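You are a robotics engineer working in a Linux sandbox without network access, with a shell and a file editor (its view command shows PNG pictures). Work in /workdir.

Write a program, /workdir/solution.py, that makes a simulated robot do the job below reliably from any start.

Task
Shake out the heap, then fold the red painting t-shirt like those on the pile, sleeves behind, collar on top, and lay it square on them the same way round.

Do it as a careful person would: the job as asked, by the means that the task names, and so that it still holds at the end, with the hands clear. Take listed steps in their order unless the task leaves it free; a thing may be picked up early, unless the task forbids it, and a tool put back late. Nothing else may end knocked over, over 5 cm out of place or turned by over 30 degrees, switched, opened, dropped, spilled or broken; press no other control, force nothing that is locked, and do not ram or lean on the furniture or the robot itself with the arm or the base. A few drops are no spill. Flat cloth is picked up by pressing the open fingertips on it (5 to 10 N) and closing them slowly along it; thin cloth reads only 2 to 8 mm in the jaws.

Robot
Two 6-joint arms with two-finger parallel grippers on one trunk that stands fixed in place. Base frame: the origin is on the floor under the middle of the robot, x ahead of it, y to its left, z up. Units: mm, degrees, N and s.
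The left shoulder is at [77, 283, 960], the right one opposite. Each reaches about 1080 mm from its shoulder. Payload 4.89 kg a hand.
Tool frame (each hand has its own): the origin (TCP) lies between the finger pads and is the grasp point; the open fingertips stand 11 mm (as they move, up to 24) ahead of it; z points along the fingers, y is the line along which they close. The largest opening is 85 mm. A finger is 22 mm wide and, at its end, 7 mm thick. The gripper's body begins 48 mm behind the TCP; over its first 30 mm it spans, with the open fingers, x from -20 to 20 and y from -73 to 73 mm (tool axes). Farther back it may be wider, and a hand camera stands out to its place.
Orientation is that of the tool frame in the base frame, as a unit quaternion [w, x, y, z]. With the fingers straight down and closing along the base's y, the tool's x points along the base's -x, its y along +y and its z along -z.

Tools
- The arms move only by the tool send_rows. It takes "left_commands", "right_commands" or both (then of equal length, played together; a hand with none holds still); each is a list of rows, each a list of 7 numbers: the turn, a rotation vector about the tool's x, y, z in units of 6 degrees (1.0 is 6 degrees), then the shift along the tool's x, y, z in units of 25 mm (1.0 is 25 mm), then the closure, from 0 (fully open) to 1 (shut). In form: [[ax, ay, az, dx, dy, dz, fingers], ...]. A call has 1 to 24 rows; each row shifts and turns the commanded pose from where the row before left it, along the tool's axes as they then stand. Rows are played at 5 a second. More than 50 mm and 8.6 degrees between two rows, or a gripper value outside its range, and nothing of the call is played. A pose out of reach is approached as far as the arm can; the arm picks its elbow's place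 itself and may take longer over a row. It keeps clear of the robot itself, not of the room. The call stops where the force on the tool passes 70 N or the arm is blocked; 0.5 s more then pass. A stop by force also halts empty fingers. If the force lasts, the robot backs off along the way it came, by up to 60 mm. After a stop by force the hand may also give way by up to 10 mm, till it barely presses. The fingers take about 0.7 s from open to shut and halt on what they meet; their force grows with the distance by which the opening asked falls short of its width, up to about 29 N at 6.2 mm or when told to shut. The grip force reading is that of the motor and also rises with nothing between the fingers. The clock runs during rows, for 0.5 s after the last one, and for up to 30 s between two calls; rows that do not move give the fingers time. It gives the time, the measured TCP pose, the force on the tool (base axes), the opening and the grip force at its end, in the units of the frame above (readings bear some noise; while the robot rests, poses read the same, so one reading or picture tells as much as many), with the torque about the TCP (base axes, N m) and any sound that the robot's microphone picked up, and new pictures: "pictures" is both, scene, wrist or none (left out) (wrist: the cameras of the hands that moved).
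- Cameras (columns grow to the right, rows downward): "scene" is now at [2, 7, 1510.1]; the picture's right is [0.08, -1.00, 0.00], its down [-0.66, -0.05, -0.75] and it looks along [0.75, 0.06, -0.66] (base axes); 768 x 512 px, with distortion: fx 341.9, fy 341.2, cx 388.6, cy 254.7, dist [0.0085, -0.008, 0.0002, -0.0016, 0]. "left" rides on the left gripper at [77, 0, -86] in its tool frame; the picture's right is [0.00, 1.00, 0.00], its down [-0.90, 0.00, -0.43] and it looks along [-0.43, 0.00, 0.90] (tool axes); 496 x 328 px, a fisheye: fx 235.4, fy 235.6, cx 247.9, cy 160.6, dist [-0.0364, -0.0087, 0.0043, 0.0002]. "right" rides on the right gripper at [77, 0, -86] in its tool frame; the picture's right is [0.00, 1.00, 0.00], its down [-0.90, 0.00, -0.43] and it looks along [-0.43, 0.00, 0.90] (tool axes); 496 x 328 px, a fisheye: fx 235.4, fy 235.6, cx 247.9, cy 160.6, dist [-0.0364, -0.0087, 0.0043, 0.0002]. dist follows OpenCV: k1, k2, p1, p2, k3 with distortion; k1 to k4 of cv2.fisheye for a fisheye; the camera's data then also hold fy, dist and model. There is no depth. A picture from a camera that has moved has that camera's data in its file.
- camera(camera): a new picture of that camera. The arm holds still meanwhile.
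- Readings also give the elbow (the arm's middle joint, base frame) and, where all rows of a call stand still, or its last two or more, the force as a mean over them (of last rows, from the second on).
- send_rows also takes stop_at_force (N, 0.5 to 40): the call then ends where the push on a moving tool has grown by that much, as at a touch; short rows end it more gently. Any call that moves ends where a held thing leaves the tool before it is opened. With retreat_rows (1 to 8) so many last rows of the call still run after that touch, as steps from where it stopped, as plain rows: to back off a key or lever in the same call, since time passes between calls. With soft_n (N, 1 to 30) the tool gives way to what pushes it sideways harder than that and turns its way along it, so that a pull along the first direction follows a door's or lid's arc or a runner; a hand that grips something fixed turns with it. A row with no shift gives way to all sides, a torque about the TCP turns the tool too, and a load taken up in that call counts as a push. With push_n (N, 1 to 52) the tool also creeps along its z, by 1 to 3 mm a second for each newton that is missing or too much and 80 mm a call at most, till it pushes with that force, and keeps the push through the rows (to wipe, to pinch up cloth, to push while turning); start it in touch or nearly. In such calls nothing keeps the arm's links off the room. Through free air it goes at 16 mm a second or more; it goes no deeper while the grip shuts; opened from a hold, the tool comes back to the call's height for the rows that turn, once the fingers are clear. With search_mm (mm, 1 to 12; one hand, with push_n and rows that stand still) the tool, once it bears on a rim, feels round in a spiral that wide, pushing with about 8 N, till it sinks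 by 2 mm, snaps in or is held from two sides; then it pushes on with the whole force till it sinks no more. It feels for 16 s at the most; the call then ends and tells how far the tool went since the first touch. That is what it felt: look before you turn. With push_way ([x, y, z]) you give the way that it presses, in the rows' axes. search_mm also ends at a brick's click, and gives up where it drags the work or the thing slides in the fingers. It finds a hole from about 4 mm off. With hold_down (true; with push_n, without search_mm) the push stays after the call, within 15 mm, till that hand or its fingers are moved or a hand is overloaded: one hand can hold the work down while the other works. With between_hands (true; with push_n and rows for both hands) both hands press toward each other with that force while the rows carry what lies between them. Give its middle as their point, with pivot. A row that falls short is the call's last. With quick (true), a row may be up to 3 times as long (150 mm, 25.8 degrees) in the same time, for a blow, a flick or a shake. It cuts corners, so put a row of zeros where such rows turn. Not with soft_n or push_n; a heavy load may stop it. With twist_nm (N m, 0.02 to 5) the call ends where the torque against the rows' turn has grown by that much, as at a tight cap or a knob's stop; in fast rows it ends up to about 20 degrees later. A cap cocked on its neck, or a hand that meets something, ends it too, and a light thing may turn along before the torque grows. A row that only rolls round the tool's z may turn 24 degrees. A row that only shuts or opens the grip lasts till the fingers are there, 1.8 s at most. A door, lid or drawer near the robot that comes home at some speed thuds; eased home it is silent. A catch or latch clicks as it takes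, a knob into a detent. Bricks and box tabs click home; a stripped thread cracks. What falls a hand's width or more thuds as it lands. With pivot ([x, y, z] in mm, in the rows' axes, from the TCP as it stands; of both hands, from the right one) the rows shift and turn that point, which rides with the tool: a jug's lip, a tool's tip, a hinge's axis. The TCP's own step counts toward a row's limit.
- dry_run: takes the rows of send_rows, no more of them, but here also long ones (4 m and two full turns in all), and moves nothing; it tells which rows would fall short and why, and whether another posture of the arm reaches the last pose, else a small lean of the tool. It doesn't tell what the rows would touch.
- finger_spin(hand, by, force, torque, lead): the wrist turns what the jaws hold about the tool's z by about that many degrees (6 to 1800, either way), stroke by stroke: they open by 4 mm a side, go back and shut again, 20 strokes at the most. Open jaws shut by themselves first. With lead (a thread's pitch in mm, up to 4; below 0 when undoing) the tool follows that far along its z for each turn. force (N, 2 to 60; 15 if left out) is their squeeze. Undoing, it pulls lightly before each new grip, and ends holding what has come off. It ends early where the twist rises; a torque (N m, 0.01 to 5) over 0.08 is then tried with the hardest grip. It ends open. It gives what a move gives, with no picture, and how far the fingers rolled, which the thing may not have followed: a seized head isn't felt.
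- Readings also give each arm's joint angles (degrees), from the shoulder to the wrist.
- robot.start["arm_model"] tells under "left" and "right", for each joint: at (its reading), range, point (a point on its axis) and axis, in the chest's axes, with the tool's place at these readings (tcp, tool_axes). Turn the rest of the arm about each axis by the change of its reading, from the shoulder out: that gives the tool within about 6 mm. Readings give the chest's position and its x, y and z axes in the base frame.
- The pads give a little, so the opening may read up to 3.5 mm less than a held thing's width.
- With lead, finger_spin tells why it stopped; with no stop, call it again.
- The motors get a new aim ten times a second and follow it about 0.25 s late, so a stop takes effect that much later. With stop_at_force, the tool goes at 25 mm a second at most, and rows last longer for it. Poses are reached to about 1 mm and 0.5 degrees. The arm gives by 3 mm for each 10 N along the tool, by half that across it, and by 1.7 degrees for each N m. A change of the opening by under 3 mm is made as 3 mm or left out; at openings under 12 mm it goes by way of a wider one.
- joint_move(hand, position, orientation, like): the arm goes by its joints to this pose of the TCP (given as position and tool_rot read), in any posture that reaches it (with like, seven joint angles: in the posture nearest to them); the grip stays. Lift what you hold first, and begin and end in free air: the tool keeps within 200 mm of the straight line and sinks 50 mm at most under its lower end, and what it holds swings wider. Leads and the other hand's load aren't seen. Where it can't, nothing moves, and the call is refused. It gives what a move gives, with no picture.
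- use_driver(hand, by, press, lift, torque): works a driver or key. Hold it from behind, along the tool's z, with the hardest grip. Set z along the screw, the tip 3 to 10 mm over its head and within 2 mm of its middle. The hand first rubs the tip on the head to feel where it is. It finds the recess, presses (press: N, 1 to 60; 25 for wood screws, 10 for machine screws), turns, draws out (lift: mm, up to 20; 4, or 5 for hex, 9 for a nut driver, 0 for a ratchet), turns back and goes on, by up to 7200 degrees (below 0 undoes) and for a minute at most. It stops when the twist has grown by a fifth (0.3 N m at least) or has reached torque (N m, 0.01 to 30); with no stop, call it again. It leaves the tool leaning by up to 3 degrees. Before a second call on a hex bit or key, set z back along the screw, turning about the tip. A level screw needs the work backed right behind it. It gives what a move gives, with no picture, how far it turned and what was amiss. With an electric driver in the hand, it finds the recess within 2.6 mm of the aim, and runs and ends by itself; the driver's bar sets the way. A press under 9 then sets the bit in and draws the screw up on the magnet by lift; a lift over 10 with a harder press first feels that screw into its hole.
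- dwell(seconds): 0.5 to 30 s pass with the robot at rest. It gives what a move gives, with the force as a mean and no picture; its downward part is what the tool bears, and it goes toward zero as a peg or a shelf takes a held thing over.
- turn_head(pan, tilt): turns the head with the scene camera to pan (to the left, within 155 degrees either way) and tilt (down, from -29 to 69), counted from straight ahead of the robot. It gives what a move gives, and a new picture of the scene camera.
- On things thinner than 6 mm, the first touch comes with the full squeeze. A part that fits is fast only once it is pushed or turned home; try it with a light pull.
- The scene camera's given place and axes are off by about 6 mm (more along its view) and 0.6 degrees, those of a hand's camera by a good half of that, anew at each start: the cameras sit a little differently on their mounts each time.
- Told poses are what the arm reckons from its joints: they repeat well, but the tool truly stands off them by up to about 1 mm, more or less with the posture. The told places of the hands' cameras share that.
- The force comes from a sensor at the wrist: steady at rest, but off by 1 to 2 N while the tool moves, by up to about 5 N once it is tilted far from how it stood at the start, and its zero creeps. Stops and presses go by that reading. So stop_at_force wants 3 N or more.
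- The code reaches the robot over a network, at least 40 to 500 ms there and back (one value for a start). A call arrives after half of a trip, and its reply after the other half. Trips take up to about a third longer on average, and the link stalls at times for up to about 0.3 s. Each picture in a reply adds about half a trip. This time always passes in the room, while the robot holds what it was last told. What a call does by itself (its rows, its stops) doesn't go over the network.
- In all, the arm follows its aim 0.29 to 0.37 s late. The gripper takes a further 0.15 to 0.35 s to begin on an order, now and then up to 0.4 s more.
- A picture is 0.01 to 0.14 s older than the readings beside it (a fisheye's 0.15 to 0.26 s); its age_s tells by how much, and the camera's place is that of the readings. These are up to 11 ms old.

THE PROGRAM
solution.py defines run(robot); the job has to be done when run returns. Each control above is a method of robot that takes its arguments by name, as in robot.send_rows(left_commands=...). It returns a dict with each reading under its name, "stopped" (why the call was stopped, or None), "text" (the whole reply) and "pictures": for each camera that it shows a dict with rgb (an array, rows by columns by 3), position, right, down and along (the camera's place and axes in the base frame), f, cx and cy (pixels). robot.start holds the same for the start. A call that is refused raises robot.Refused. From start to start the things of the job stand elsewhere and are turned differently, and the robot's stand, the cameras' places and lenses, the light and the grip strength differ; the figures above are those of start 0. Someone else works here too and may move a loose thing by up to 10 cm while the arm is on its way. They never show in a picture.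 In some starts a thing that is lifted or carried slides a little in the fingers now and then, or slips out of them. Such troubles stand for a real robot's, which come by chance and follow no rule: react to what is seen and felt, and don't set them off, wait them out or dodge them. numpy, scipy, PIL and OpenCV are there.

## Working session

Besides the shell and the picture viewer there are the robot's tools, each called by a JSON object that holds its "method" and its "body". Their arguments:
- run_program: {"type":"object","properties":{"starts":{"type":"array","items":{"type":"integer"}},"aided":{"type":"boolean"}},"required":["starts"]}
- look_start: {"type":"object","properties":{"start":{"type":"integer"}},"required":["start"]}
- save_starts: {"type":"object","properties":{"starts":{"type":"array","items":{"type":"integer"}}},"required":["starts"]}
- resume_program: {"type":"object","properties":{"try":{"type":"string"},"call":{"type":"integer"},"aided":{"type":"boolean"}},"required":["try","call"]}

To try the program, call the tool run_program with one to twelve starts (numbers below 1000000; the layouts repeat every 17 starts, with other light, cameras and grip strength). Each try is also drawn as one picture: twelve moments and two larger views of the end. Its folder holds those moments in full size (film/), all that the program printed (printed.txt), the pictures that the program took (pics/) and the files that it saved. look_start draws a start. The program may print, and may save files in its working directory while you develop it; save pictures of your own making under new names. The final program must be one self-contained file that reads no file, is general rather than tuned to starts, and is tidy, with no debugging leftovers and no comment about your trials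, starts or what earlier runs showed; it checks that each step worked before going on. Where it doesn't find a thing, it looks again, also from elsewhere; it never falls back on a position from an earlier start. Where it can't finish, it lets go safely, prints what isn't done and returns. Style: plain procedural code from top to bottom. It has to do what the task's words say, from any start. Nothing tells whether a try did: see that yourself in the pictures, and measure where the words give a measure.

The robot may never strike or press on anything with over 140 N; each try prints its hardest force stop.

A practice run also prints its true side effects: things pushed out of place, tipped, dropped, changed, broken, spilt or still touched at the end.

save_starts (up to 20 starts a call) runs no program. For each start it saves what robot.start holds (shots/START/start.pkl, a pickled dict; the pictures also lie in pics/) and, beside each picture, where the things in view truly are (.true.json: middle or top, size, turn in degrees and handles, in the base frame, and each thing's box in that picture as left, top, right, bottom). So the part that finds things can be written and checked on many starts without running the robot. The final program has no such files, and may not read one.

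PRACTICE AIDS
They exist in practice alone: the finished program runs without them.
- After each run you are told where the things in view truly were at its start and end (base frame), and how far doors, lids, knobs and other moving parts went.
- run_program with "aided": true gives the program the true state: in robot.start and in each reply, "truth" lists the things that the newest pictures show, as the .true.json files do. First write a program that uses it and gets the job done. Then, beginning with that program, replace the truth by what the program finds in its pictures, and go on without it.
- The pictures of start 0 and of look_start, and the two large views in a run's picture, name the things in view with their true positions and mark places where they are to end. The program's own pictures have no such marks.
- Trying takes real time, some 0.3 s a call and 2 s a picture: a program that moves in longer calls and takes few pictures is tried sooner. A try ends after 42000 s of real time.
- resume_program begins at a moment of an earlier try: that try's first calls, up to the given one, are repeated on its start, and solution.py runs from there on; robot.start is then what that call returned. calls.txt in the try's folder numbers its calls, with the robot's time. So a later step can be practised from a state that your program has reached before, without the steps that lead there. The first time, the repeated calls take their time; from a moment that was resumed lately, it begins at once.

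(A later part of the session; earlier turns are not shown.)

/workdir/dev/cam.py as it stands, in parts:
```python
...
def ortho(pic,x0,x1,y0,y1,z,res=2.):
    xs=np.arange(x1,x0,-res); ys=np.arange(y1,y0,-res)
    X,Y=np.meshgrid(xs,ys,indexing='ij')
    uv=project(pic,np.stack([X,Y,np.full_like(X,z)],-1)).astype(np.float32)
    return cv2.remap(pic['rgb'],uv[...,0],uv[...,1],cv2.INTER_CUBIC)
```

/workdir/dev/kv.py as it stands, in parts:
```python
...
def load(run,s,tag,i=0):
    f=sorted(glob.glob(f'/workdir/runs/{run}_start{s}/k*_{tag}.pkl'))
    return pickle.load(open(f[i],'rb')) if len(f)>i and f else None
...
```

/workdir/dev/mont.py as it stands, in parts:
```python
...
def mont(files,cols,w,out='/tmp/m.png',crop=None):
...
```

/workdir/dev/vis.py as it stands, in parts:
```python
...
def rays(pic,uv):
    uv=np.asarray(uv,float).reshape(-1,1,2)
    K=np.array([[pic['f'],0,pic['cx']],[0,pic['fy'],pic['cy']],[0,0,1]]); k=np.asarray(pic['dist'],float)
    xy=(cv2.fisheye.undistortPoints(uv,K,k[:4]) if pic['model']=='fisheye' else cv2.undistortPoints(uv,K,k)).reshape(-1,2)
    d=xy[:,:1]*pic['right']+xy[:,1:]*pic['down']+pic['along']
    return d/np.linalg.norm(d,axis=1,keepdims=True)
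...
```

```bash
cd /workdir/dev; cat e3.py; echo ------; cat fake.py; echo -----; cat t_e3.py; echo ----; cat kv.py; echo ---; cat cam.py; cat mk.sh; ls ../runs
```

```text
STARTS=[5,14,12,4,16,1,22,31,29,21,33,18]
def T(u,v,z): return np.array([*S['O'],0])+way(S['th'])*u+way(S['th']+90)*v+UP*z
def corners(tag):
    if truth() is None or not S['r']['pictures']: shot('scene',tag)
    o=truth(); return np.array(o['own_corners']),np.array(o['neck'])
def look(tag,c):
    """left hand camera straight over c, the right hand out of the way"""
    r=go(dict(left=(pose('left')[0]*[1,1,0]+UP*max(pose('left')[0][2],850),),right=(pose('right')[0]*[1,1,0]+UP*max(pose('right')[0][2],850),),step=100),
         dict(left=([c[0]+30,c[1]+10,1060],down(0,-15),0.0),right=([400,-330,1000],down(0)),step=120),dict(n=1),pictures='both')
    keep(tag,r); say(tag)
    return corners(tag)
def arc(hs,to,height,n=8,z1=None,yaw=None):
    legs=[]
    for t in np.arange(1,n+1)/n:
        l=dict(step=100)
        for h in hs:
            p,R=pose(h); q=np.array([to[h][0],to[h][1],z1]); s=(1-np.cos(np.pi*t))/2*0.5+t*0.5
            l[h]=(p+(q-p)*s+UP*height*np.sin(np.pi*t)**0.8,)
        legs.append(l)
    return legs
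def letgo(hs):
    return [dict(n=1,**{h:(None,None,0.55) for h in hs})]
def rise(hs,dz=70):
    go(dict(step=35,**{h:(pose(h)[0]+UP*dz,) for h in hs}))
def best(p): return min(HANDS,key=lambda h:radial(h,p)-(120 if h=='left' else 0))
def run(robot):
    init(robot)
    try: body(robot)
    except Exception: log(traceback.format_exc()); print(traceback.format_exc()[-300:])
def body(robot):
    V=STARTS.index(S['start'])
    (th,O,_),_=find_table(robot.start['pictures']['scene']); S['th'],S['O']=th,O
    o=truth(); c=np.array(o['centre']); s=np.array(o['own_corners'][2])
    d=unit((s-c)*[1,1,0]); yaw=heading(d); p=s-d*12
    A,B='left','right'
    r=go(dict(left=([p[0]-30,p[1],980],down(yaw),0.3),right=([450,-420,1050],),step=100),dict(n=1),pictures='both'); keep('heap',r)
    note(robot.turn_head(pan=10,tilt=42))
    pinch({A:(p,yaw,60)})
    H=np.array([540,T(0,260,0)[1],1310])
    go(dict(left=(H*[1,1,0]+UP*1000,),step=70),dict(left=(H,),step=90),dict(n=3)); say('lift')
    shot('scene','hang'); K,nk=corners('hang')
    ap=80
    dy=wrap(ap+180-heading(nk*0.5+K[3]*0.5-H)); mid=heading(H-base(A))+10
    ya=np.clip(mid+wrap(yaw+dy-mid),mid-165,mid+165); log('turn',dy,ya)
    Rb=down(ap,60); pre=H*[1,1,0]+UP*930-way(ap)*240
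    r=go(dict(left=(None,down((yaw+ya)/2)),right=(pre*0.5+pose(B)[0]*0.5,down(ap/2,30)),step=100,turn=18),dict(left=(None,down(ya)),right=(pre,Rb),step=100,turn=18),dict(n=5),pictures='both'); keep('pre',r); say('pre')
    K,nk=corners('pre')
    diag=V>=10
    k=K[0] if diag else K[3]
    g=k+UP*18+way(ap)*(0 if diag else 12)
    if diag: Rb=down(ap,60)
    r=go(dict(right=(g-Rb.apply([0,0,90]),Rb,0.0 if diag else 0.2),step=70),dict(right=(g,),step=35),pictures='both'); keep('in',r); say('in')
    r=shut([B],pictures='wrist'); keep('shut',r); say('shut')
    vc=245; half=(232 if diag else 205)
    ya2=np.clip(ya+(th+90-ap),mid-165,mid+165)
    pa,pb=T(280,vc+half,1200),T(280,vc-half,1200)
    go(dict(left=(pa*0.6+H*0.4+UP*20,down((ya+ya2)/2)),right=(pb-UP*160+way(th+90)*60,down((ap+th+90)/2,35)),step=60,turn=12),dict(left=(pa,down(ya2)),right=(pb,down(th+90)),step=60,turn=12),dict(n=2)); say('spread')
    shot('scene','spread'); K,nk=corners('spread')
    f=way(th)
    def both(u,z,**k): return dict(left=(T(u,vc+half,z),),right=(T(u,vc-half,z),),**k)
    kind=V%3
    u1=150
    if kind==0:
        go(both(560,1140,step=60),dict(n=2),both(540,1060,step=40),both(u1+40,790,step=40),both(u1,775,step=20))
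    elif kind==1:
        go(both(180,1180,step=60),dict(n=2),both(480,1130,step=110),both(u1+90,830,step=100),both(u1,775,step=35))
    else:
        go(both(160,1150,step=60),both(440,1200,step=148),both(300,900,step=148),both(u1,775,step=70))
    say('laid'); shot('scene','laid'); K,nk=corners('laid')
    if diag:
        go(*letgo([B])); rise([B]); r=go(dict(right=(T(250,150,1050),down(th,0),0.0),step=100),dict(n=1),pictures='both'); keep('diag',r)
        K,nk=corners('diag'); d=unit((K[3]-nk)*[1,1,0]); p=K[3]-d*15+unit((K[0]-K[3])*[1,1,0])*15
        pinch({B:(p,near_yaw(B,p,heading(d)),50)})
        half=205
        go(dict(right=(pose(B)[0]+UP*120,),left=(pose(A)[0]+UP*120,),step=60),both(280,1200,step=70),dict(n=3)); shot('scene','spread2')
        go(both(180,1180,step=60),dict(n=2),both(480,1130,step=110),both(u1+90,830,step=100),both(u1,775,step=35))
        say('laid'); shot('scene','laid'); K,nk=corners('laid')
    def frame(K):
        top=(K[2]+K[3])/2; hem=(K[0]+K[1])/2
        a=unit((hem-top)*[1,1,0]); return top,hem,a,np.cross(UP,a)
    mode=['held','held','held','two','two','one','one','one','held','one','flat','flat'][V]
    if mode=='held':
        for h in (A,B):
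            to=T(u1+(10 if V<2 else -10),vc+SIDE[h]*(0 if V!=8 else -15),0)
            go(*arc([h],{h:to},70,z1=785),*letgo([h])); say('sleeve')
            go(dict(step=35,**{h:(pose(h)[0]+UP*70,)}),dict(step=120,**{h:(T(200,vc+SIDE[h]*300,980),)}))
        K,nk=look('sleeves',T(300,vc,0)); hem=(K[0]+K[1])/2; a=way(th); b=way(th+90)
    else:
        go(*letgo(HANDS)); rise(HANDS)
        K,nk=look('flat',T(300,vc,0)); top,hem,a,b=frame(K)
    if mode=='flat': return
    K0=K.copy()
    for ih,isl in ((1,2),(0,3)):
        sg=np.sign((K0[ih]-hem)@b); out=b*sg
        ph=K[ih]-out*18-a*22; w=(ph-hem)@out
        deep=[15,15,45,15,45,15,30,15,30,45][V]
        th_=ph-out*(w-deep-18)
        yawh=heading(b) if V%2==0 else heading(a)
        if mode=='two':
            ps=K[isl]-out*25+a*40; ws=(ps-top)@out; ts=ps-out*2*(ws-100)
            pinch({'left':(ph,near_yaw('left',ph,yawh),45),'right':(ps,near_yaw('right',ps,heading(b)),45)})
            go(*arc(HANDS,{'left':th_,'right':ts},55,z1=783),*letgo(HANDS)); rise(HANDS)
        else:
            if mode=='one':
                ps=K[isl]-out*[0,0,0,0,0,30,45,70,0,30][V]+a*[0,0,0,0,0,50,60,100,0,30][V]; ws=(ps-top)@out; ts=ps-out*2*(ws-100); h=best(ps)
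                pinch({h:(ps,near_yaw(h,ps,heading(b)),45)},extra={OTHER[h]:(T(200,vc-SIDE[h]*380,1000),)})
                go(*arc([h],{h:ts},60,z1=785),*letgo([h])); rise([h]); shot(h,'sl'); K,nk=corners('sl')
                ph=K[ih]-out*18-a*22
            h=best(ph)
            pinch({h:(ph,near_yaw(h,ph,yawh),45)},extra={OTHER[h]:(T(200,vc-SIDE[h]*380,1000),)})
            go(*arc([h],{h:th_},45,z1=780),*letgo([h])); rise([h])
        K,nk=look('side',T(300,vc,0))
    log('end')
------
import pickle,json,sys,os,numpy as np
from scipy.spatial.transform import Rotation as Rot
class Refused(Exception): pass
class Fake:
    Refused=Refused
    def __init__(s,n,truth=None):
        s.start=pickle.load(open(f'/workdir/shots/{n%17}/start.pkl','rb'))
        s.start['truth']=json.load(open(f'/workdir/shots/{n%17}/pics/000_scene.true.json'))['things']
        s.r=dict(s.start); s.r['text']=''; s.hook=truth
    def rep(s,dt):
        s.r['time_s']=round(s.r['time_s']+dt+0.8,1)
        if s.hook: s.hook(s)
        return dict(s.r)
    def send_rows(s,left_commands=None,right_commands=None,quick=False,**k):
        n=0
        for h,rows in (('left',left_commands),('right',right_commands)):
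            if not rows: continue
            assert 1<=len(rows)<=24 and n in (0,len(rows)); n=len(rows)
            p=np.array(s.r[h+'_position']); q=s.r[h+'_tool_rot']; R=Rot.from_quat([*q[1:],q[0]])
            for r in rows:
                m=3 if quick else 1
                if np.linalg.norm(r[3:6])*25>50*m or np.linalg.norm(r[:3])*6>8.6*m or not 0<=r[6]<=1: raise Refused(str(r))
                p=p+R.apply(np.array(r[3:6])*25); R=R*Rot.from_rotvec(np.radians(np.array(r[:3])*6))
                j=s.joints(h,p,R)
                if j is None or j[2]<5 or j[2]>160 or abs(j[5])>174 or j[1]>110 or not 12<j[4]<168: print('   BAD',h,p.round(),j if j is None else j.round(),'t',s.r['time_s'])
            q=R.as_quat(); s.r[h+'_position']=p.tolist(); s.r[h+'_tool_rot']=[q[3],*q[:3]]; s.r[h+'_finger_gap']=max(5,85*(1-rows[-1][6]))
        return s.rep(0.2*n)
    def camera(s,camera): return s.rep(-0.5)
    def turn_head(s,**k): return s.rep(0.5)
    def dwell(s,seconds): return s.rep(seconds)
-----
import os,fake,numpy as np
G={}; exec(open('/workdir/solution.py').read(),G)
for n in G['STARTS']:
    os.makedirs(f'/tmp/f/x_start{n}',exist_ok=True); os.chdir(f'/tmp/f/x_start{n}')
    def hook(s):
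        S=G['S']; T=G['T']; o=s.r['truth'][0]
        p=np.array(s.r['left_position'])
        if p[2]>1290: o['own_corners']=[p+[10,0,-500],p+[0,30,-330],p,p+[-60,-30,-450]]; o['neck']=p+[-70,-30,-200]
        elif s.r['time_s']>25: o['own_corners']=[T(500,95,741),T(500,395,741),T(150,465,741),T(150,25,741)]; o['neck']=T(100,245,741)
    r=fake.Fake(n,hook); r.joints=G['joints']; G['run'](r); print(n,r.r['time_s'],[l for l in open('log.txt') if 'UNR' in l])
----
import sys,glob,pickle,cv2,numpy as np,re,mont
# usage: kv.py run cols width tag:cam[,tag:cam...] starts...
from cam import *
def load(run,s,tag,i=0):
    f=sorted(glob.glob(f'/workdir/runs/{run}_start{s}/k*_{tag}.pkl'))
    return pickle.load(open(f[i],'rb')) if len(f)>i and f else None
def redcrop(im,pad=40,asp=1.0):
    f=im.astype(int); m=((f[...,0]>1.6*f[...,1])&(f[...,0]>40)).astype(np.uint8)
    n,lab,st,_=cv2.connectedComponentsWithStats(m)
    if n<2: return im
    x,y,w,h,_=st[1+np.argmax(st[1:,4])]; s=max(w,h)+2*pad; cx,cy=x+w//2,y+h//2
    return cv2.getRectSubPix(im,(int(s),int(s)),(float(cx),float(cy)))
if __name__=='__main__':
    run,cols,w,spec=sys.argv[1:5]; starts=sys.argv[5:] or [re.search(r'start(\d+)',f).group(1) for f in sorted(glob.glob(f'/workdir/runs/{run}_start*'))]
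    ims=[]
    for s in starts:
        for sp in spec.split(','):
            t=sp.split(':'); i=0
            if '.' in t[0]: t[0],i=t[0].split('.'); i=int(i)
            r=load(run,s,t[0],i)
            if r is None or t[1] not in r['pictures']: ims.append(np.zeros((10,15,3),np.uint8)); continue
            im=r['pictures'][t[1]]['rgb']
            if len(t)>2: im=redcrop(im,25)
            im=cv2.resize(im[:,:,::-1],(int(w),int(int(w)*im.shape[0]/im.shape[1])),interpolation=cv2.INTER_CUBIC)
            cv2.putText(im,f'{s} {sp}',(4,14),0,0.5,(0,0,0),3); cv2.putText(im,f'{s} {sp}',(4,14),0,0.5,(0,255,255),1)
            ims.append(im)
    mont.mont(ims,int(cols),int(w))
---
import numpy as np, cv2
def project(pic, P):
    P=np.asarray(P,float)
    d=P-np.asarray(pic['position'])
    x=d@np.asarray(pic['right']); y=d@np.asarray(pic['down']); z=d@np.asarray(pic['along'])
    k=pic['dist']
    if pic['model']=='fisheye':
        r=np.hypot(x,y)+1e-9; t=np.arctan2(r,z)
        td=t*(1+k[0]*t**2+k[1]*t**4+k[2]*t**6+k[3]*t**8)
        u=x/r*td; v=y/r*td; ok=t<1.2
    else:
        zz=np.maximum(z,1e-6); a=x/zz; b=y/zz; r2=a*a+b*b; ok=(z>1)&(r2<3)
        r2=np.minimum(r2,3)
        s=1+k[0]*r2+k[1]*r2**2+k[4]*r2**3
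        u=a*s+2*k[2]*a*b+k[3]*(r2+2*a*a); v=b*s+k[2]*(r2+2*b*b)+2*k[3]*a*b
    uv=np.stack([pic['f']*u+pic['cx'],pic['fy']*v+pic['cy']],-1)
    uv[~ok]=-1e4
    return uv
def ortho(pic,x0,x1,y0,y1,z,res=2.):
    xs=np.arange(x1,x0,-res); ys=np.arange(y1,y0,-res)
    X,Y=np.meshgrid(xs,ys,indexing='ij')
    uv=project(pic,np.stack([X,Y,np.full_like(X,z)],-1)).astype(np.float32)
    return cv2.remap(pic['rgb'],uv[...,0],uv[...,1],cv2.INTER_CUBIC)
#!/bin/bash
cd /workdir/dev; cat "$@" > /workdir/solution.py; python3 -m py_compile /workdir/solution.py; date
002_start9
003_start0
004_start1
004_start12
004_start14
004_start16
004_start4
004_start5
004_start7
004_start8
005_start14
006_start4
007_start1
007_start12
007_start14
007_start16
007_start18
007_start21
007_start22
007_start29
007_start31
007_start33
007_start4
007_start5
```

View /workdir/start0/pics/000_scene.png

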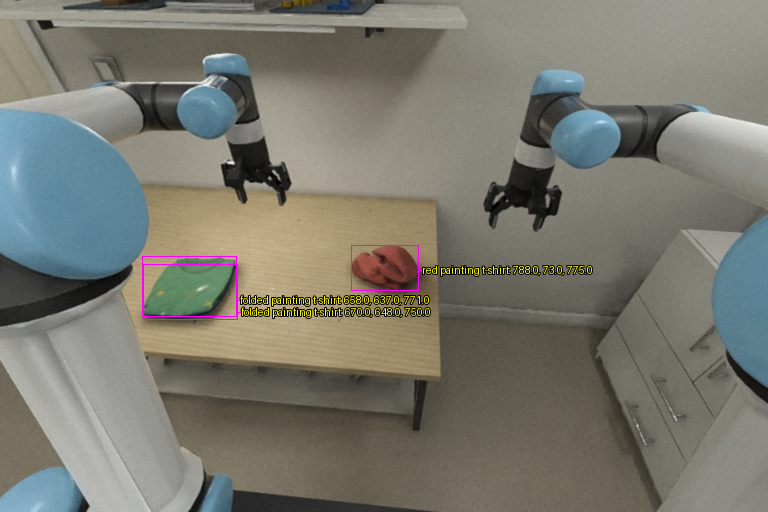

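```bash
cd /workdir/dev; for s in 1 18 33 29; do ls ../runs/007_start$s | tr '\n' ' '; echo; done; python3 kv.py 007 4 380 hang:scene,spread:scene,laid:scene,diag:scene 18 33; cat mont.py
```

```text
calls.txt film film.png k001_heap.pkl k004_pinch.pkl k006_hang.pkl k007_pre.pkl k008_in.pkl k009_shut.pkl k011_spread.pkl k013_laid.pkl k016_flat.pkl k018_pinch.pkl k021_sl.pkl k023_pinch.pkl k026_side.pkl k028_pinch.pkl k031_sl.pkl k033_pinch.pkl k036_side.pkl log.txt pics printed.txt solution.py 
calls.txt film film.png k001_heap.pkl k004_pinch.pkl k006_hang.pkl k007_pre.pkl k008_in.pkl k009_shut.pkl k011_spread.pkl k013_laid.pkl k016_diag.pkl k018_pinch.pkl k020_spread2.pkl k022_laid.pkl k025_flat.pkl log.txt pics printed.txt solution.py 
calls.txt film film.png k001_heap.pkl k004_pinch.pkl k006_hang.pkl k007_pre.pkl k008_in.pkl k009_shut.pkl k011_spread.pkl k013_laid.pkl k016_diag.pkl k018_pinch.pkl k020_spread2.pkl k022_laid.pkl k025_flat.pkl log.txt pics printed.txt solution.py 
calls.txt film film.png k001_heap.pkl k004_pinch.pkl k006_hang.pkl k007_pre.pkl k008_in.pkl k009_shut.pkl k011_spread.pkl k013_laid.pkl k018_sleeves.pkl k020_pinch.pkl k023_side.pkl k025_pinch.pkl k028_side.pkl log.txt pics printed.txt solution.py 
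import sys,cv2,numpy as np,os
def mont(files,cols,w,out='/tmp/m.png',crop=None):
    ims=[]
    for f in files:
        im=cv2.imread(f) if isinstance(f,str) else f
        if crop: im=im[crop[1]:crop[3],crop[0]:crop[2]]
        im=cv2.resize(im,(w,int(w*im.shape[0]/im.shape[1])),interpolation=cv2.INTER_CUBIC if w>im.shape[1] else cv2.INTER_AREA)
        if isinstance(f,str):
            t=f.split('/'); t=[a for a in t if 'start' in a][:1]+[t[-1][:-4]]
            cv2.putText(im,' '.join(t),(4,14),0,0.45,(0,0,0),3); cv2.putText(im,' '.join(t),(4,14),0,0.45,(0,255,255),1)
        ims.append(im)
    H=max(i.shape[0] for i in ims)
    ims=[np.pad(i,((0,H-i.shape[0]),(0,0),(0,0))) for i in ims]
    while len(ims)%cols: ims.append(np.zeros_like(ims[0]))
    cv2.imwrite(out,np.vstack([np.hstack(ims[i:i+cols]) for i in range(0,len(ims),cols)]))
if __name__=='__main__':
    a=sys.argv[1:]; crop=None
    if a[0].startswith('c='): crop=[int(v) for v in a.pop(0)[2:].split(',')]
    mont(a[2:],int(a[0]),int(a[1]),crop=crop)
```

View /tmp/m.png

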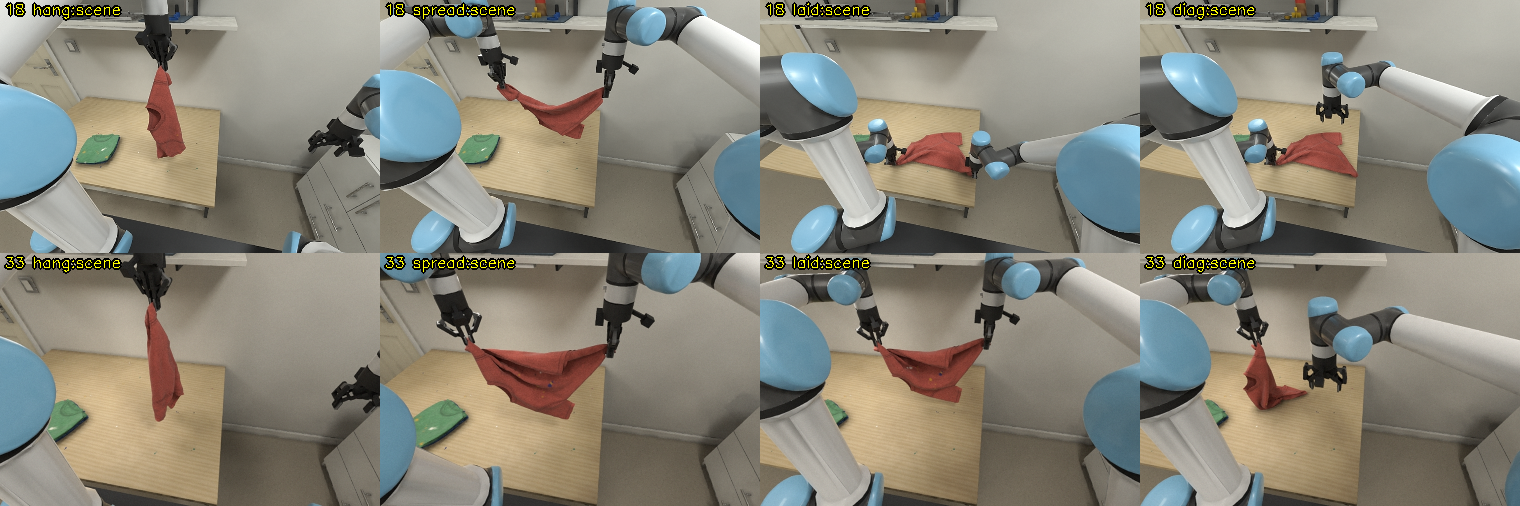

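```bash
cd /workdir/dev; grep '^\[' ../runs/007_start1/log.txt | cut -c1-150; python3 kv.py 007 4 390 laid:scene:c,flat:left,sl.0:left,side.0:left,sl.1:left,side.1:left,side.1:scene:c,pinch.1:left 1
```

```text
[down] #3 real 49 sim 6.0 l:[697, 76, 764] gap 59.2 gf 0.2 F [0.0, 0.0, 0.8] r:[450, -420, 1050] gap 85.2 gf 0.1 F [0.6, 0.2, 0.2]
[pinch] #4 real 209 sim 8.1 l:[698, 76, 768] gap 6.8 gf 12.3 F [-0.1, 1.9, 7.1] r:[450, -420, 1050] gap 85.2 gf 0.1 F [0.5, 0.0, 0.2]
[lift] #5 real 409 sim 11.6 l:[539, 230, 1306] gap 6.5 gf 12.7 F [-0.5, 0.3, -0.7] r:[450, -420, 1050] gap 85.2 gf 0.1 F [-0.3, 0.3, 0.1]
[pre] #7 real 553 sim 15.2 l:[539, 230, 1306] gap 6.5 gf 12.4 F [0.9, 0.4, -1.3] r:[498, -7, 930] gap 85.2 gf 0.1 F [-0.1, -1.5, 0.5]
[in] #8 real 638 sim 17.6 l:[539, 230, 1306] gap 6.5 gf 12.7 F [0.1, 0.0, -1.5] r:[521, 190, 861] gap 68.5 gf 0.1 F [-0.6, -2.0, 0.3]
[shut] #9 real 736 sim 20.8 l:[539, 230, 1306] gap 6.5 gf 12.0 F [0.3, 0.4, -1.4] r:[521, 190, 860] gap 3.5 gf 22.5 F [-0.6, -1.7, 0.2]
[spread] #10 real 834 sim 23.7 l:[574, 414, 1200] gap 6.5 gf 11.9 F [-0.2, -0.5, 0.1] r:[567, 5, 1200] gap 3.5 gf 22.5 F [-0.6, 0.0, 0.3]
[laid] #12 real 1025 sim 28.3 l:[445, 415, 774] gap 6.5 gf 11.3 F [0.3, -0.1, 0.3] r:[437, 8, 775] gap 3.5 gf 23.2 F [0.3, -0.3, 0.2]
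[flat] #16 real 1202 sim 34.7 l:[621, 219, 1059] gap 84.8 gf 0.0 F [-0.4, 0.0, -0.2] r:[400, -330, 999] gap 38.5 gf 0.0 F [0.1, 0.1, 0.5]
[down] #17 real 1224 sim 37.9 l:[512, 401, 766] gap 44.8 gf 0.0 F [-0.4, 0.0, 0.3] r:[484, -169, 1000] gap 38.5 gf 0.0 F [-0.3, -0.2, 0.2]
[pinch] #18 real 1416 sim 40.8 l:[512, 401, 766] gap 3.5 gf 23.0 F [0.8, 0.4, 4.0] r:[484, -169, 1000] gap 38.5 gf 0.2 F [0.1, 0.1, -0.1]
[down] #22 real 1623 sim 48.6 l:[640, 378, 765] gap 44.8 gf 0.1 F [0.3, 0.2, 0.1] r:[484, -170, 1000] gap 38.5 gf 0.1 F [0.1, -0.1, 0.3]
[pinch] #23 real 1687 sim 50.7 l:[640, 378, 766] gap 2.5 gf 22.3 F [-1.4, -0.2, 7.7] r:[484, -170, 1000] gap 38.5 gf 0.1 F [0.0, 0.0, 0.3]
[side] #26 real 1820 sim 57.7 l:[621, 221, 1060] gap 85.2 gf 0.0 F [-0.5, 0.4, -0.2] r:[400, -330, 1000] gap 38.5 gf 0.0 F [0.0, 0.5, 0.9]
[down] #27 real 1841 sim 60.9 l:[494, 24, 766] gap 45.2 gf 0.2 F [0.5, 0.3, 0.7] r:[485, -168, 1001] gap 38.5 gf 0.0 F [-0.4, -0.4, 0.6]
[pinch] #28 real 1903 sim 62.8 l:[494, 24, 767] gap 3.2 gf 23.1 F [-0.6, 0.8, 6.8] r:[485, -168, 1000] gap 38.5 gf 0.1 F [-0.6, -0.5, 0.4]
[down] #32 real 2303 sim 70.8 l:[720, 94, 765] gap 45.2 gf 0.0 F [-0.6, 0.1, 0.2] r:[484, -169, 1000] gap 38.5 gf 0.0 F [-0.1, 0.3, 0.3]
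[pinch] #33 real 2423 sim 72.9 l:[720, 94, 766] gap 2.0 gf 22.7 F [0.5, -0.4, 6.9] r:[484, -169, 1000] gap 38.5 gf 0.1 F [0.0, 0.1, 0.5]
[side] #36 real 2659 sim 80.1 l:[621, 220, 1060] gap 85.2 gf 0.2 F [-0.2, -0.2, -0.3] r:[399, -329, 1000] gap 38.5 gf 0.1 F [0.1, 0.5, 0.0]
```

View /tmp/m.png

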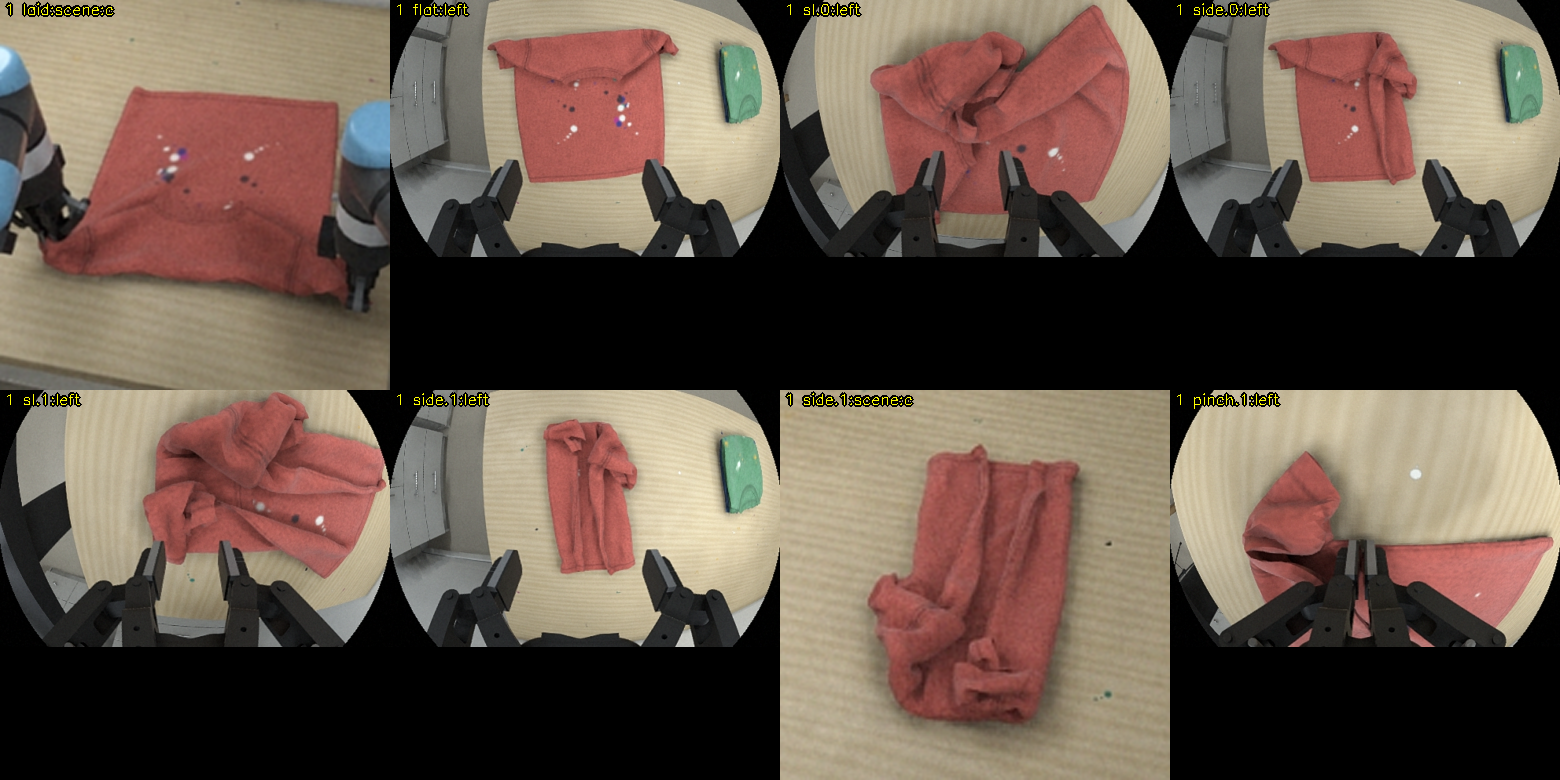

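```bash
cd /workdir/dev; grep -h ' T ' ../runs/007_start1/log.txt | cut -c1-190 | sed -n 1,30p | grep -E 'laid|flat|side'; cat > t_shelf.py <<'E'
import pickle,numpy as np,cv2
exec(open('vis.py').read())
L={0:(-1,[440,-80]),11:(0,[337,108]),15:(0,[339,-105]),2:(-46,[261,39])}
def tri(obs):
    A=np.zeros((3,3));b=np.zeros(3);ls=[]
    for s,uv in obs.items():
        pic=pickle.load(open(f'../shots/{s}/start.pkl','rb'))['pictures']['scene']
        th,O=L[s]; c,sn=np.cos(np.radians(th)),np.sin(np.radians(th)); M=np.array([[c,sn,0],[-sn,c,0],[0,0,1]])
        o=M@(np.array(pic['position'])-[*O,0]); d=M@rays(pic,[uv])[0]
        P=np.eye(3)-np.outer(d,d); A+=P; b+=P@o; ls.append((o,d,P))
    x=np.linalg.solve(A,b); return x.round(),[round(np.linalg.norm(P@(x-o))) for o,d,P in ls]
print('shelf corner',tri({15:(445.6,124.4),11:(458,35),0:(467,28),2:(552.6,22)}))
print('lamp end',tri({15:(314,132),11:(330,37.5),0:(335,32.5)}))
print('bracket',tri({15:(347,134),11:(363,42.5),0:(367,37),2:(448,17.5)}))
E
python3 t_shelf.py; python3 mont.py 2 768 ../shots/15/pics/000_scene.png ../shots/2/pics/000_scene.png
```

```text
   T laid [[792, 78, 742], [759, 427, 747], [458, 416, 760], [438, -3, 755]] neck [533.0, 241.0, 749.0] open 0.71 top 784.0
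   T flat [[792, 78, 742], [759, 427, 747], [459, 425, 769], [448, -11, 753]] neck [533.0, 240.0, 748.0] open 0.72 top 790.0
   T side [[792, 77, 742], [781, 301, 755], [562, 326, 753], [449, -12, 753]] neck [532.0, 239.0, 746.0] open 0.53 top 799.0
   T side [[776, 197, 755], [779, 297, 759], [562, 327, 753], [470, 145, 782]] neck [532.0, 240.0, 746.0] open 0.36 top 799.0
shelf corner (array([ 4.760e+02, -1.000e+00,  1.387e+03]), [5, 3, 8, 1])
lamp end (array([ 466.,  294., 1373.]), [5, 0, 5])
bracket (array([ 513.,  228., 1359.]), [4, 2, 6, 1])
```

View /tmp/m.png

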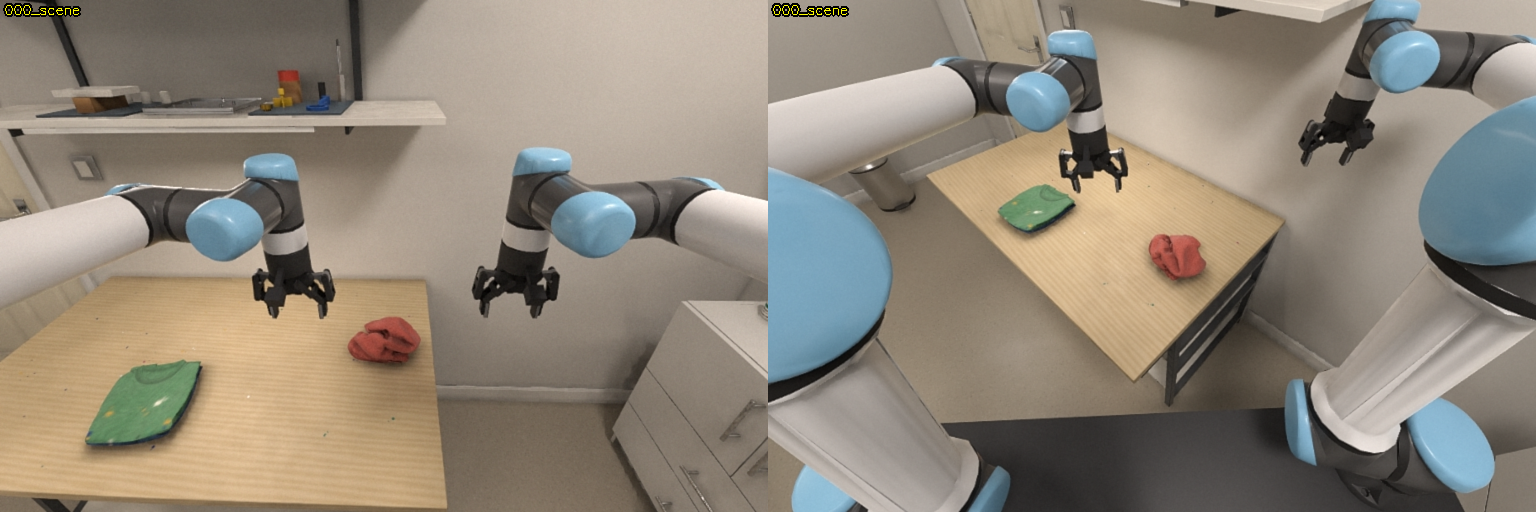

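```bash
cd /workdir/dev; cat > chain.py <<'E'
import numpy as np,sys
def sim(rows,L=450,tau=0.1,drag=0.6,N=16,hold=0.8,mu=0.7):
    """rows: list of (u,z) aims at 5 a second; batch over first axis"""
    rows=np.asarray(rows,float); B,K,_=rows.shape; dt=0.002; l=L/N
    P=np.repeat(rows[:,:1],N+1,1).copy(); P[:,:,1]-=np.arange(N+1)*l
    under=np.maximum(738-P[:,:,1],0); P[:,:,1]+=under; P[:,:,0]+=under
    V=np.zeros_like(P); a=rows[:,0].copy(); b=a.copy(); far=np.zeros(B); hu=np.zeros(B); top=np.zeros(B); land=np.full(B,np.nan)
    for i in range(int(((K-1)*0.2+hold)/dt)):
        t=min(i*dt/0.2,K-1-1e-9); k=int(t); aim=rows[:,k]+(rows[:,k+1]-rows[:,k])*(t-k)
        a+=(aim-a)*dt/tau; b+=(a-b)*dt/tau
        V[:,:,1]-=9810*dt; V*=1-drag*dt; Q=P+V*dt; Q[:,0]=b; pen=np.zeros((B,N+1))
        for it in range(12):
            for o in (0,1):
                d=Q[:,o+1::2]-Q[:,o:-1:2]; n=np.linalg.norm(d,axis=2,keepdims=True); c=d*(1-l/np.maximum(n,1e-6))*0.5
                Q[:,o:-1:2]+=c; Q[:,o+1::2]-=c; Q[:,0]=b
            p=np.maximum(738-Q[:,:,1],0); Q[:,:,1]+=p; pen+=p
        du=Q[:,:,0]-P[:,:,0]; Q[:,:,0]-=np.sign(du)*np.minimum(abs(du),mu*pen)
        V=(Q-P)/dt; P=Q; far=np.maximum(far,P[:,-1,0]); hu=np.maximum(hu,b[:,0]); top=np.maximum(top,P[:,-1,1])
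        land=np.where(np.isnan(land)&(P[:,-1,1]<739)&(i*dt>0.5),P[:,-1,0],land)
    return P[:,-1,0]-P[:,0,0],land,far,hu,top
if __name__=='__main__':
    C={'007 L358':[(160,1150),(160,1150),(300,1175),(440,1200),(393,1100),(347,1000),(300,900),(225,838),(150,775)]}
    for tau in (0.06,0.12): print(tau,[x.round() for x in sim(list(C.values()),358,tau)])
    C={
    'a':[(0,1230),(0,1230),(130,1235),(265,1240),(400,1245),(370,1105),(330,965),(250,850),(170,800),(100,775),(30,770),(30,770)],
    'b':[(110,1230),(110,1230),(255,1240),(400,1250),(370,1105),(330,965),(250,850),(170,800),(100,775),(30,770),(30,770),(30,770)],
    'c':[(110,1230),(110,1230),(255,1240),(400,1250),(400,1250),(370,1105),(330,965),(250,850),(170,800),(100,775),(30,770),(30,770)],
    'd':[(110,1230),(110,1230),(255,1240),(400,1250),(400,1105),(380,960),(330,830),(240,790),(140,775),(30,770),(30,770),(30,770)],
    'e':[(110,1250),(110,1250),(255,1230),(400,1200),(400,1055),(380,910),(320,810),(230,780),(130,775),(30,770),(30,770),(30,770)],
    'f':[(0,1250),(0,1250),(135,1240),(270,1220),(400,1160),(410,1015),(380,870),(300,800),(210,780),(120,775),(30,770),(30,770)],
    'g':[(110,1230),(110,1230),(255,1240),(400,1250),(330,1120),(260,990),(190,860),(110,790),(30,770),(30,770),(30,770),(30,770)],
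    }
    for tau in (0.06,0.12):
        for drag in (0.3,2.0):
            r=sim(list(C.values()),450,tau,drag); print('tau',tau,'drag',drag)
            for k,*v in zip(C,*r): print('  ',k,'extent %.0f land %.0f far %.0f hand %.0f top %.0f'%tuple(v))
E
time python3 chain.py
```

```text
0.06 [array([348.]), array([572.]), array([618.]), array([413.]), array([879.])]
0.12 [array([350.]), array([558.]), array([575.]), array([387.]), array([846.])]
tau 0.06 drag 0.3
   a extent 444 land 635 far 642 hand 379 top 840
   b extent 276 land 351 far 457 hand 378 top 857
   c extent 445 land 667 far 695 hand 396 top 858
   d extent 275 land 348 far 454 hand 396 top 857
   e extent 163 land 283 far 373 hand 396 top 824
   f extent 107 land 277 far 394 hand 403 top 832
   g extent 445 land 379 far 569 hand 367 top 857
tau 0.06 drag 2.0
   a extent 276 land 389 far 425 hand 379 top 837
   b extent 219 land 292 far 337 hand 378 top 852
   c extent 444 land 591 far 600 hand 396 top 854
   d extent 163 land 292 far 334 hand 396 top 852
   e extent 107 land 241 far 287 hand 396 top 819
   f extent 51 land 242 far 297 hand 403 top 828
   g extent 276 land 309 far 370 hand 367 top 852
tau 0.12 drag 0.3
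   a extent 389 land 482 far 538 hand 357 top 814
   b extent 276 land 319 far 407 hand 356 top 821
   c extent 445 land 621 far 625 hand 379 top 825
   d extent 220 land 319 far 401 hand 382 top 821
   e extent 107 land 249 far 335 hand 382 top 801
   f extent 107 land 253 far 363 hand 387 top 810
   g extent 332 land 339 far 438 hand 335 top 821
tau 0.12 drag 2.0
   a extent 220 land 335 far 376 hand 357 top 817
   b extent 164 land 273 far 310 hand 356 top 820
   c extent 389 land 497 far 500 hand 379 top 826
   d extent 107 land 274 far 312 hand 382 top 821
   e extent 107 land 221 far 264 hand 382 top 801
   f extent 51 land 213 far 272 hand 387 top 810
   g extent 276 land 284 far 327 hand 335 top 821
real	0m4.278s
user	0m4.331s
sys	0m0.019s
```

```bash
cd /workdir/dev; cat > chain2.py <<'E'
from chain import *
def path(keys):
    out=[keys[0][:2]]
    for (u,z,n) in keys[1:]:
        p=np.array(out[-1],float)
        out+=[tuple(p+(np.array([u,z])-p)*(i+1)/n) for i in range(n)]
    return out
C={}
for A in (250,290):
  for name,pre in (('one',[(0,1225,0),(0,1225,1)]),('pump',[(A,1225,0),(A,1225,1),(0,1225,2),(0,1225,1)]),('half',[(A/2,1225,0),(A/2,1225,1),(0,1225,1),(0,1225,1)]),('half2',[(A/2,1225,0),(A/2,1225,1),(0,1225,2)])):
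    for hn,hold in (('h0',[]),('h1',[(A,1235,1)]),('h1d',[(A,1170,1)])):
        z0=hold[0][1] if hold else 1235
        for dn,desc in (('fast',[(A-50,z0-275,2),(A-130,max(800,z0-390),1),(50,780,1),(0,770,1)]),('lin',[(60,820,3),(0,770,1)])):
            C[f'{A} {name} {hn} {dn}']=path(pre+[(A,1235,2)]+hold+desc)
K=max(len(v) for v in C.values()); R=[v+[v[-1]]*(K-len(v)) for v in C.values()]
res=[]
for tau in (0.06,0.12):
    for drag in (0.3,1.5):
        r=sim(R,460,tau,drag); res.append(np.stack([r[0],r[2]],1))
res=np.stack(res,1)
for k,v in zip(C,res):
    if v[:,0].mean()>380: print(k.ljust(22),' '.join('%3.0f/%3.0f'%tuple(x) for x in v))
E
time python3 chain2.py
```

```text
250 one h1 fast        455/520 446/451 449/461 330/331
250 one h1 lin         425/510 425/448 416/451 333/335
250 pump h1 fast       455/639 454/531 455/576 455/472
250 pump h1 lin        443/617 447/519 418/561 437/461
250 half h1 fast       455/574 454/482 455/522 323/324
250 half h1 lin        439/556 442/479 427/507 323/332
250 half2 h1 fast      455/543 392/397 455/488 282/286
250 half2 h1 lin       438/526 438/448 430/474 290/290
290 one h1 fast        454/590 455/522 455/526 340/394
290 one h1 lin         434/573 455/504 430/508 396/410
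290 pump h1 fast       454/698 455/597 455/644 455/537
290 pump h1 lin        447/667 454/577 425/619 451/513
290 pump h1d lin       454/638 454/488 455/591 340/362
290 half h1 fast       454/638 454/558 455/589 340/381
290 half h1 lin        451/609 454/530 435/568 393/401
290 half2 h1 fast      454/611 454/525 455/558 282/337
290 half2 h1 lin       444/583 454/506 436/529 343/344
real	0m5.810s
user	0m5.878s
sys	0m0.024s
```

```bash
cd /workdir/dev; cat > t_h.py <<'E'
import kv,mont,cv2,numpy as np,pickle,glob,json
from cam import *
ims=[]
for s in [5,14,12,4,16,1,22,31,29,21,33,18]:
    r=kv.load('007',s,'heap'); t=r['truth']; t=t['things'] if isinstance(t,dict) else t
    o=[x for x in t if x['name'].startswith('red')][0]; c=o['centre']
    t0=json.load(open(f'/workdir/shots/{s%17}/pics/000_scene.true.json'))['things']; o0=[x for x in t0 if x['name'].startswith('red')][0]
    print(s,np.round(np.array(c)-o0['centre']),end='; ')
    for cam in ('left','scene'):
        if s not in (5,14,12,4,16,1): continue
        im=ortho(r['pictures'][cam],c[0]-170,c[0]+170,c[1]-170,c[1]+170,748,1.3)[:,:,::-1].copy()
        for i,k in enumerate(o['own_corners']): cv2.putText(im,str(i),(int((c[1]+170-k[1])/1.3)-4,int((c[0]+170-k[0])/1.3)+4),0,0.4,(255,255,0),1)
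        ims.append(im)
mont.mont(ims,6,260)
print(o)
E
python3 t_h.py; grep -h -i -E "moved|someone|side eff" ../runs/007*/printed.txt ../runs/007*/calls.txt | head
```

```text
5 [0. 0. 0.]; 14 [0. 0. 0.]; 12 [0. 0. 0.]; 4 [0. 0. 0.]; 16 [0. 0. 0.]; 1 [0. 0. 0.]; 22 [0. 0. 0.]; 31 [0. 0. 0.]; 29 [0. 0. 0.]; 21 [0. 0. 0.]; 33 [0. 0. 0.]; 18 [0. 0. 0.]; {'name': 'red painting t-shirt', 'centre': [604.0, 101.0, 775.0], 'corners': [[513.0, 74.0, 799.0], [586.0, 5.0, 771.0], [727.0, 90.0, 743.0], [653.0, 209.0, 743.0]], 'top_z': 843.0, 'own_corners': [[541.0, 87.0, 741.0], [599.0, 124.0, 741.0], [707.0, 72.0, 741.0], [622.0, 58.0, 741.0]], 'lies_open': 0.17, 'neck': [616.0, 76.0, 816.0]}
Refused: row 1 steps farther than a row can; nothing moved
```

View /tmp/m.png

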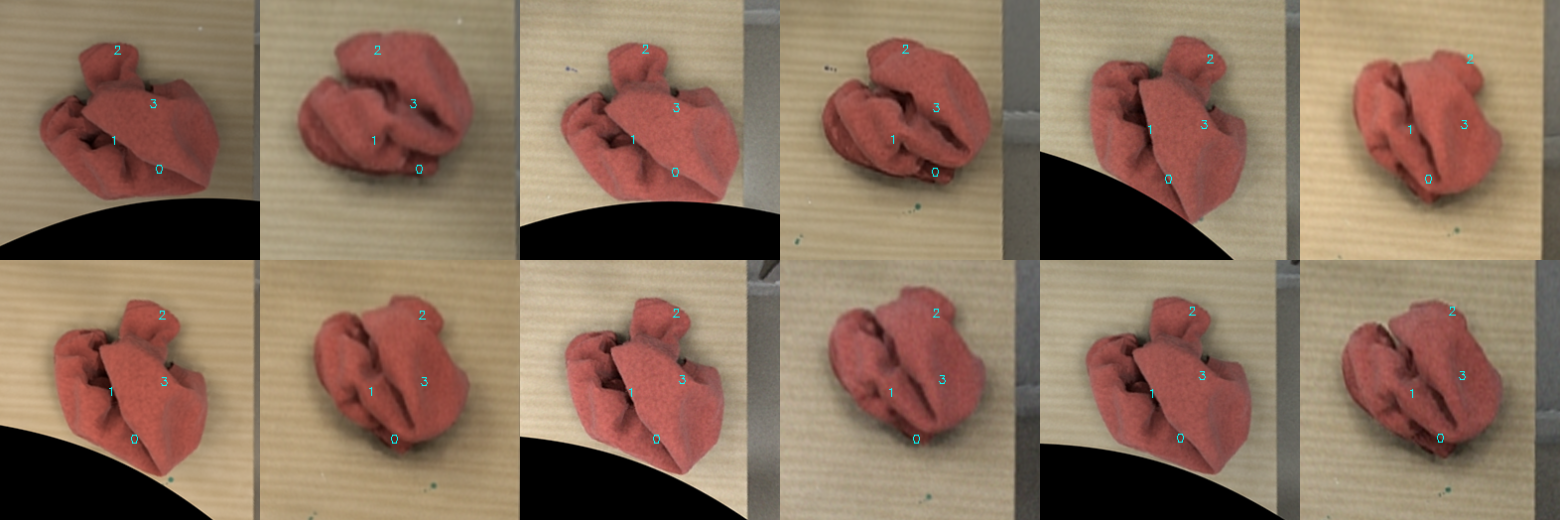

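```bash
cd /workdir/dev; cat > t_p.py <<'E'
import kv,mont,cv2,numpy as np,pickle,glob,json
from cam import *
ims=[]
for n in range(17):
    st=pickle.load(open(f'../shots/{n}/start.pkl','rb')); t0=json.load(open(f'/workdir/shots/{n}/pics/000_scene.true.json'))['things']
    ps=[x for x in t0 if x['name'].startswith('folded')]
    if not ps: continue
    o=max(ps,key=lambda x:x['centre'][2]); c=o['centre']
    if n==0: print(o); print(st['arm_model']['left'])
    im=ortho(st['pictures']['left'],c[0]-190,c[0]+190,c[1]-190,c[1]+190,775,1.5)[:,:,::-1].copy()
    if (im.sum(2)==0).mean()<0.15: cv2.putText(im,str(n),(4,14),0,0.5,(0,255,255),1); ims.append(im)
ims=ims[:4]
r=kv.load('007',1,'flat'); ims.append(ortho(r['pictures']['left'],340,720,450,830,775,1.5)[:,:,::-1].copy())
for tag,cam in (('diag','right'),('diag','scene'),('laid','scene')):
    r=kv.load('007',18,tag); ims.append(ortho(r['pictures'][cam],300,900,-100,500,741,2)[:,:,::-1].copy())
r=kv.load('007',18,'flat'); ims.append(ortho(r['pictures']['left'],300,900,-100,500,741,2)[:,:,::-1].copy())
r=kv.load('007',1,'side',1); ims.append(ortho(r['pictures']['left'],300,900,-100,500,745,2)[:,:,::-1].copy())
mont.mont(ims,5,310)
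E
python3 t_p.py | cut -c1-1500
```

```text
{'name': 'folded painting t-shirt', 'centre': [658.0, 637.0, 771.0], 'size': [215.0, 244.0, 21.0], 'yaw': -82.0, 'tilt': 0, 'foot_top_z': [761.0, 781.0], 'box': [142, 256, 236, 316]}
{'at': [-6.99, 15.99, 0.0, 83.0, 98.99, 89.99, -6.98], 'range': [[-170.0, 170.0], [-95.0, 112.0], [0.0, 0.0], [2.0, 164.0], [-66.0, 273.0], [-170.0, 170.0], [-175.0, 175.0]], 'point': [[60.0, 420.0, 0.0], [76.8, 283.0, 0.0], [76.8, 283.0, 0.0], [177.0, 427.3, 408.6], [561.4, 474.4, 347.4], [576.8, 348.3, 347.4], [676.1, 360.5, 247.4]], 'axis': [[0.0, 0.0, -1.0], [-0.1216, 0.9926, 0.0], [0.0, 0.0, 0.0], [-0.1216, 0.9926, 0.0], [0.1216, -0.9926, 0.0], [0.9926, 0.1216, 0.0001], [-0.0001, 0.0001, 1.0]], 'slides': [False, False, False, False, False, False, False], 'tcp': [676.1, 360.5, 105.3], 'tool_axes': [[-1.0, -0.0001, -0.0001], [-0.0001, 1.0, -0.0001], [0.0001, -0.0001, -1.0]]}
```

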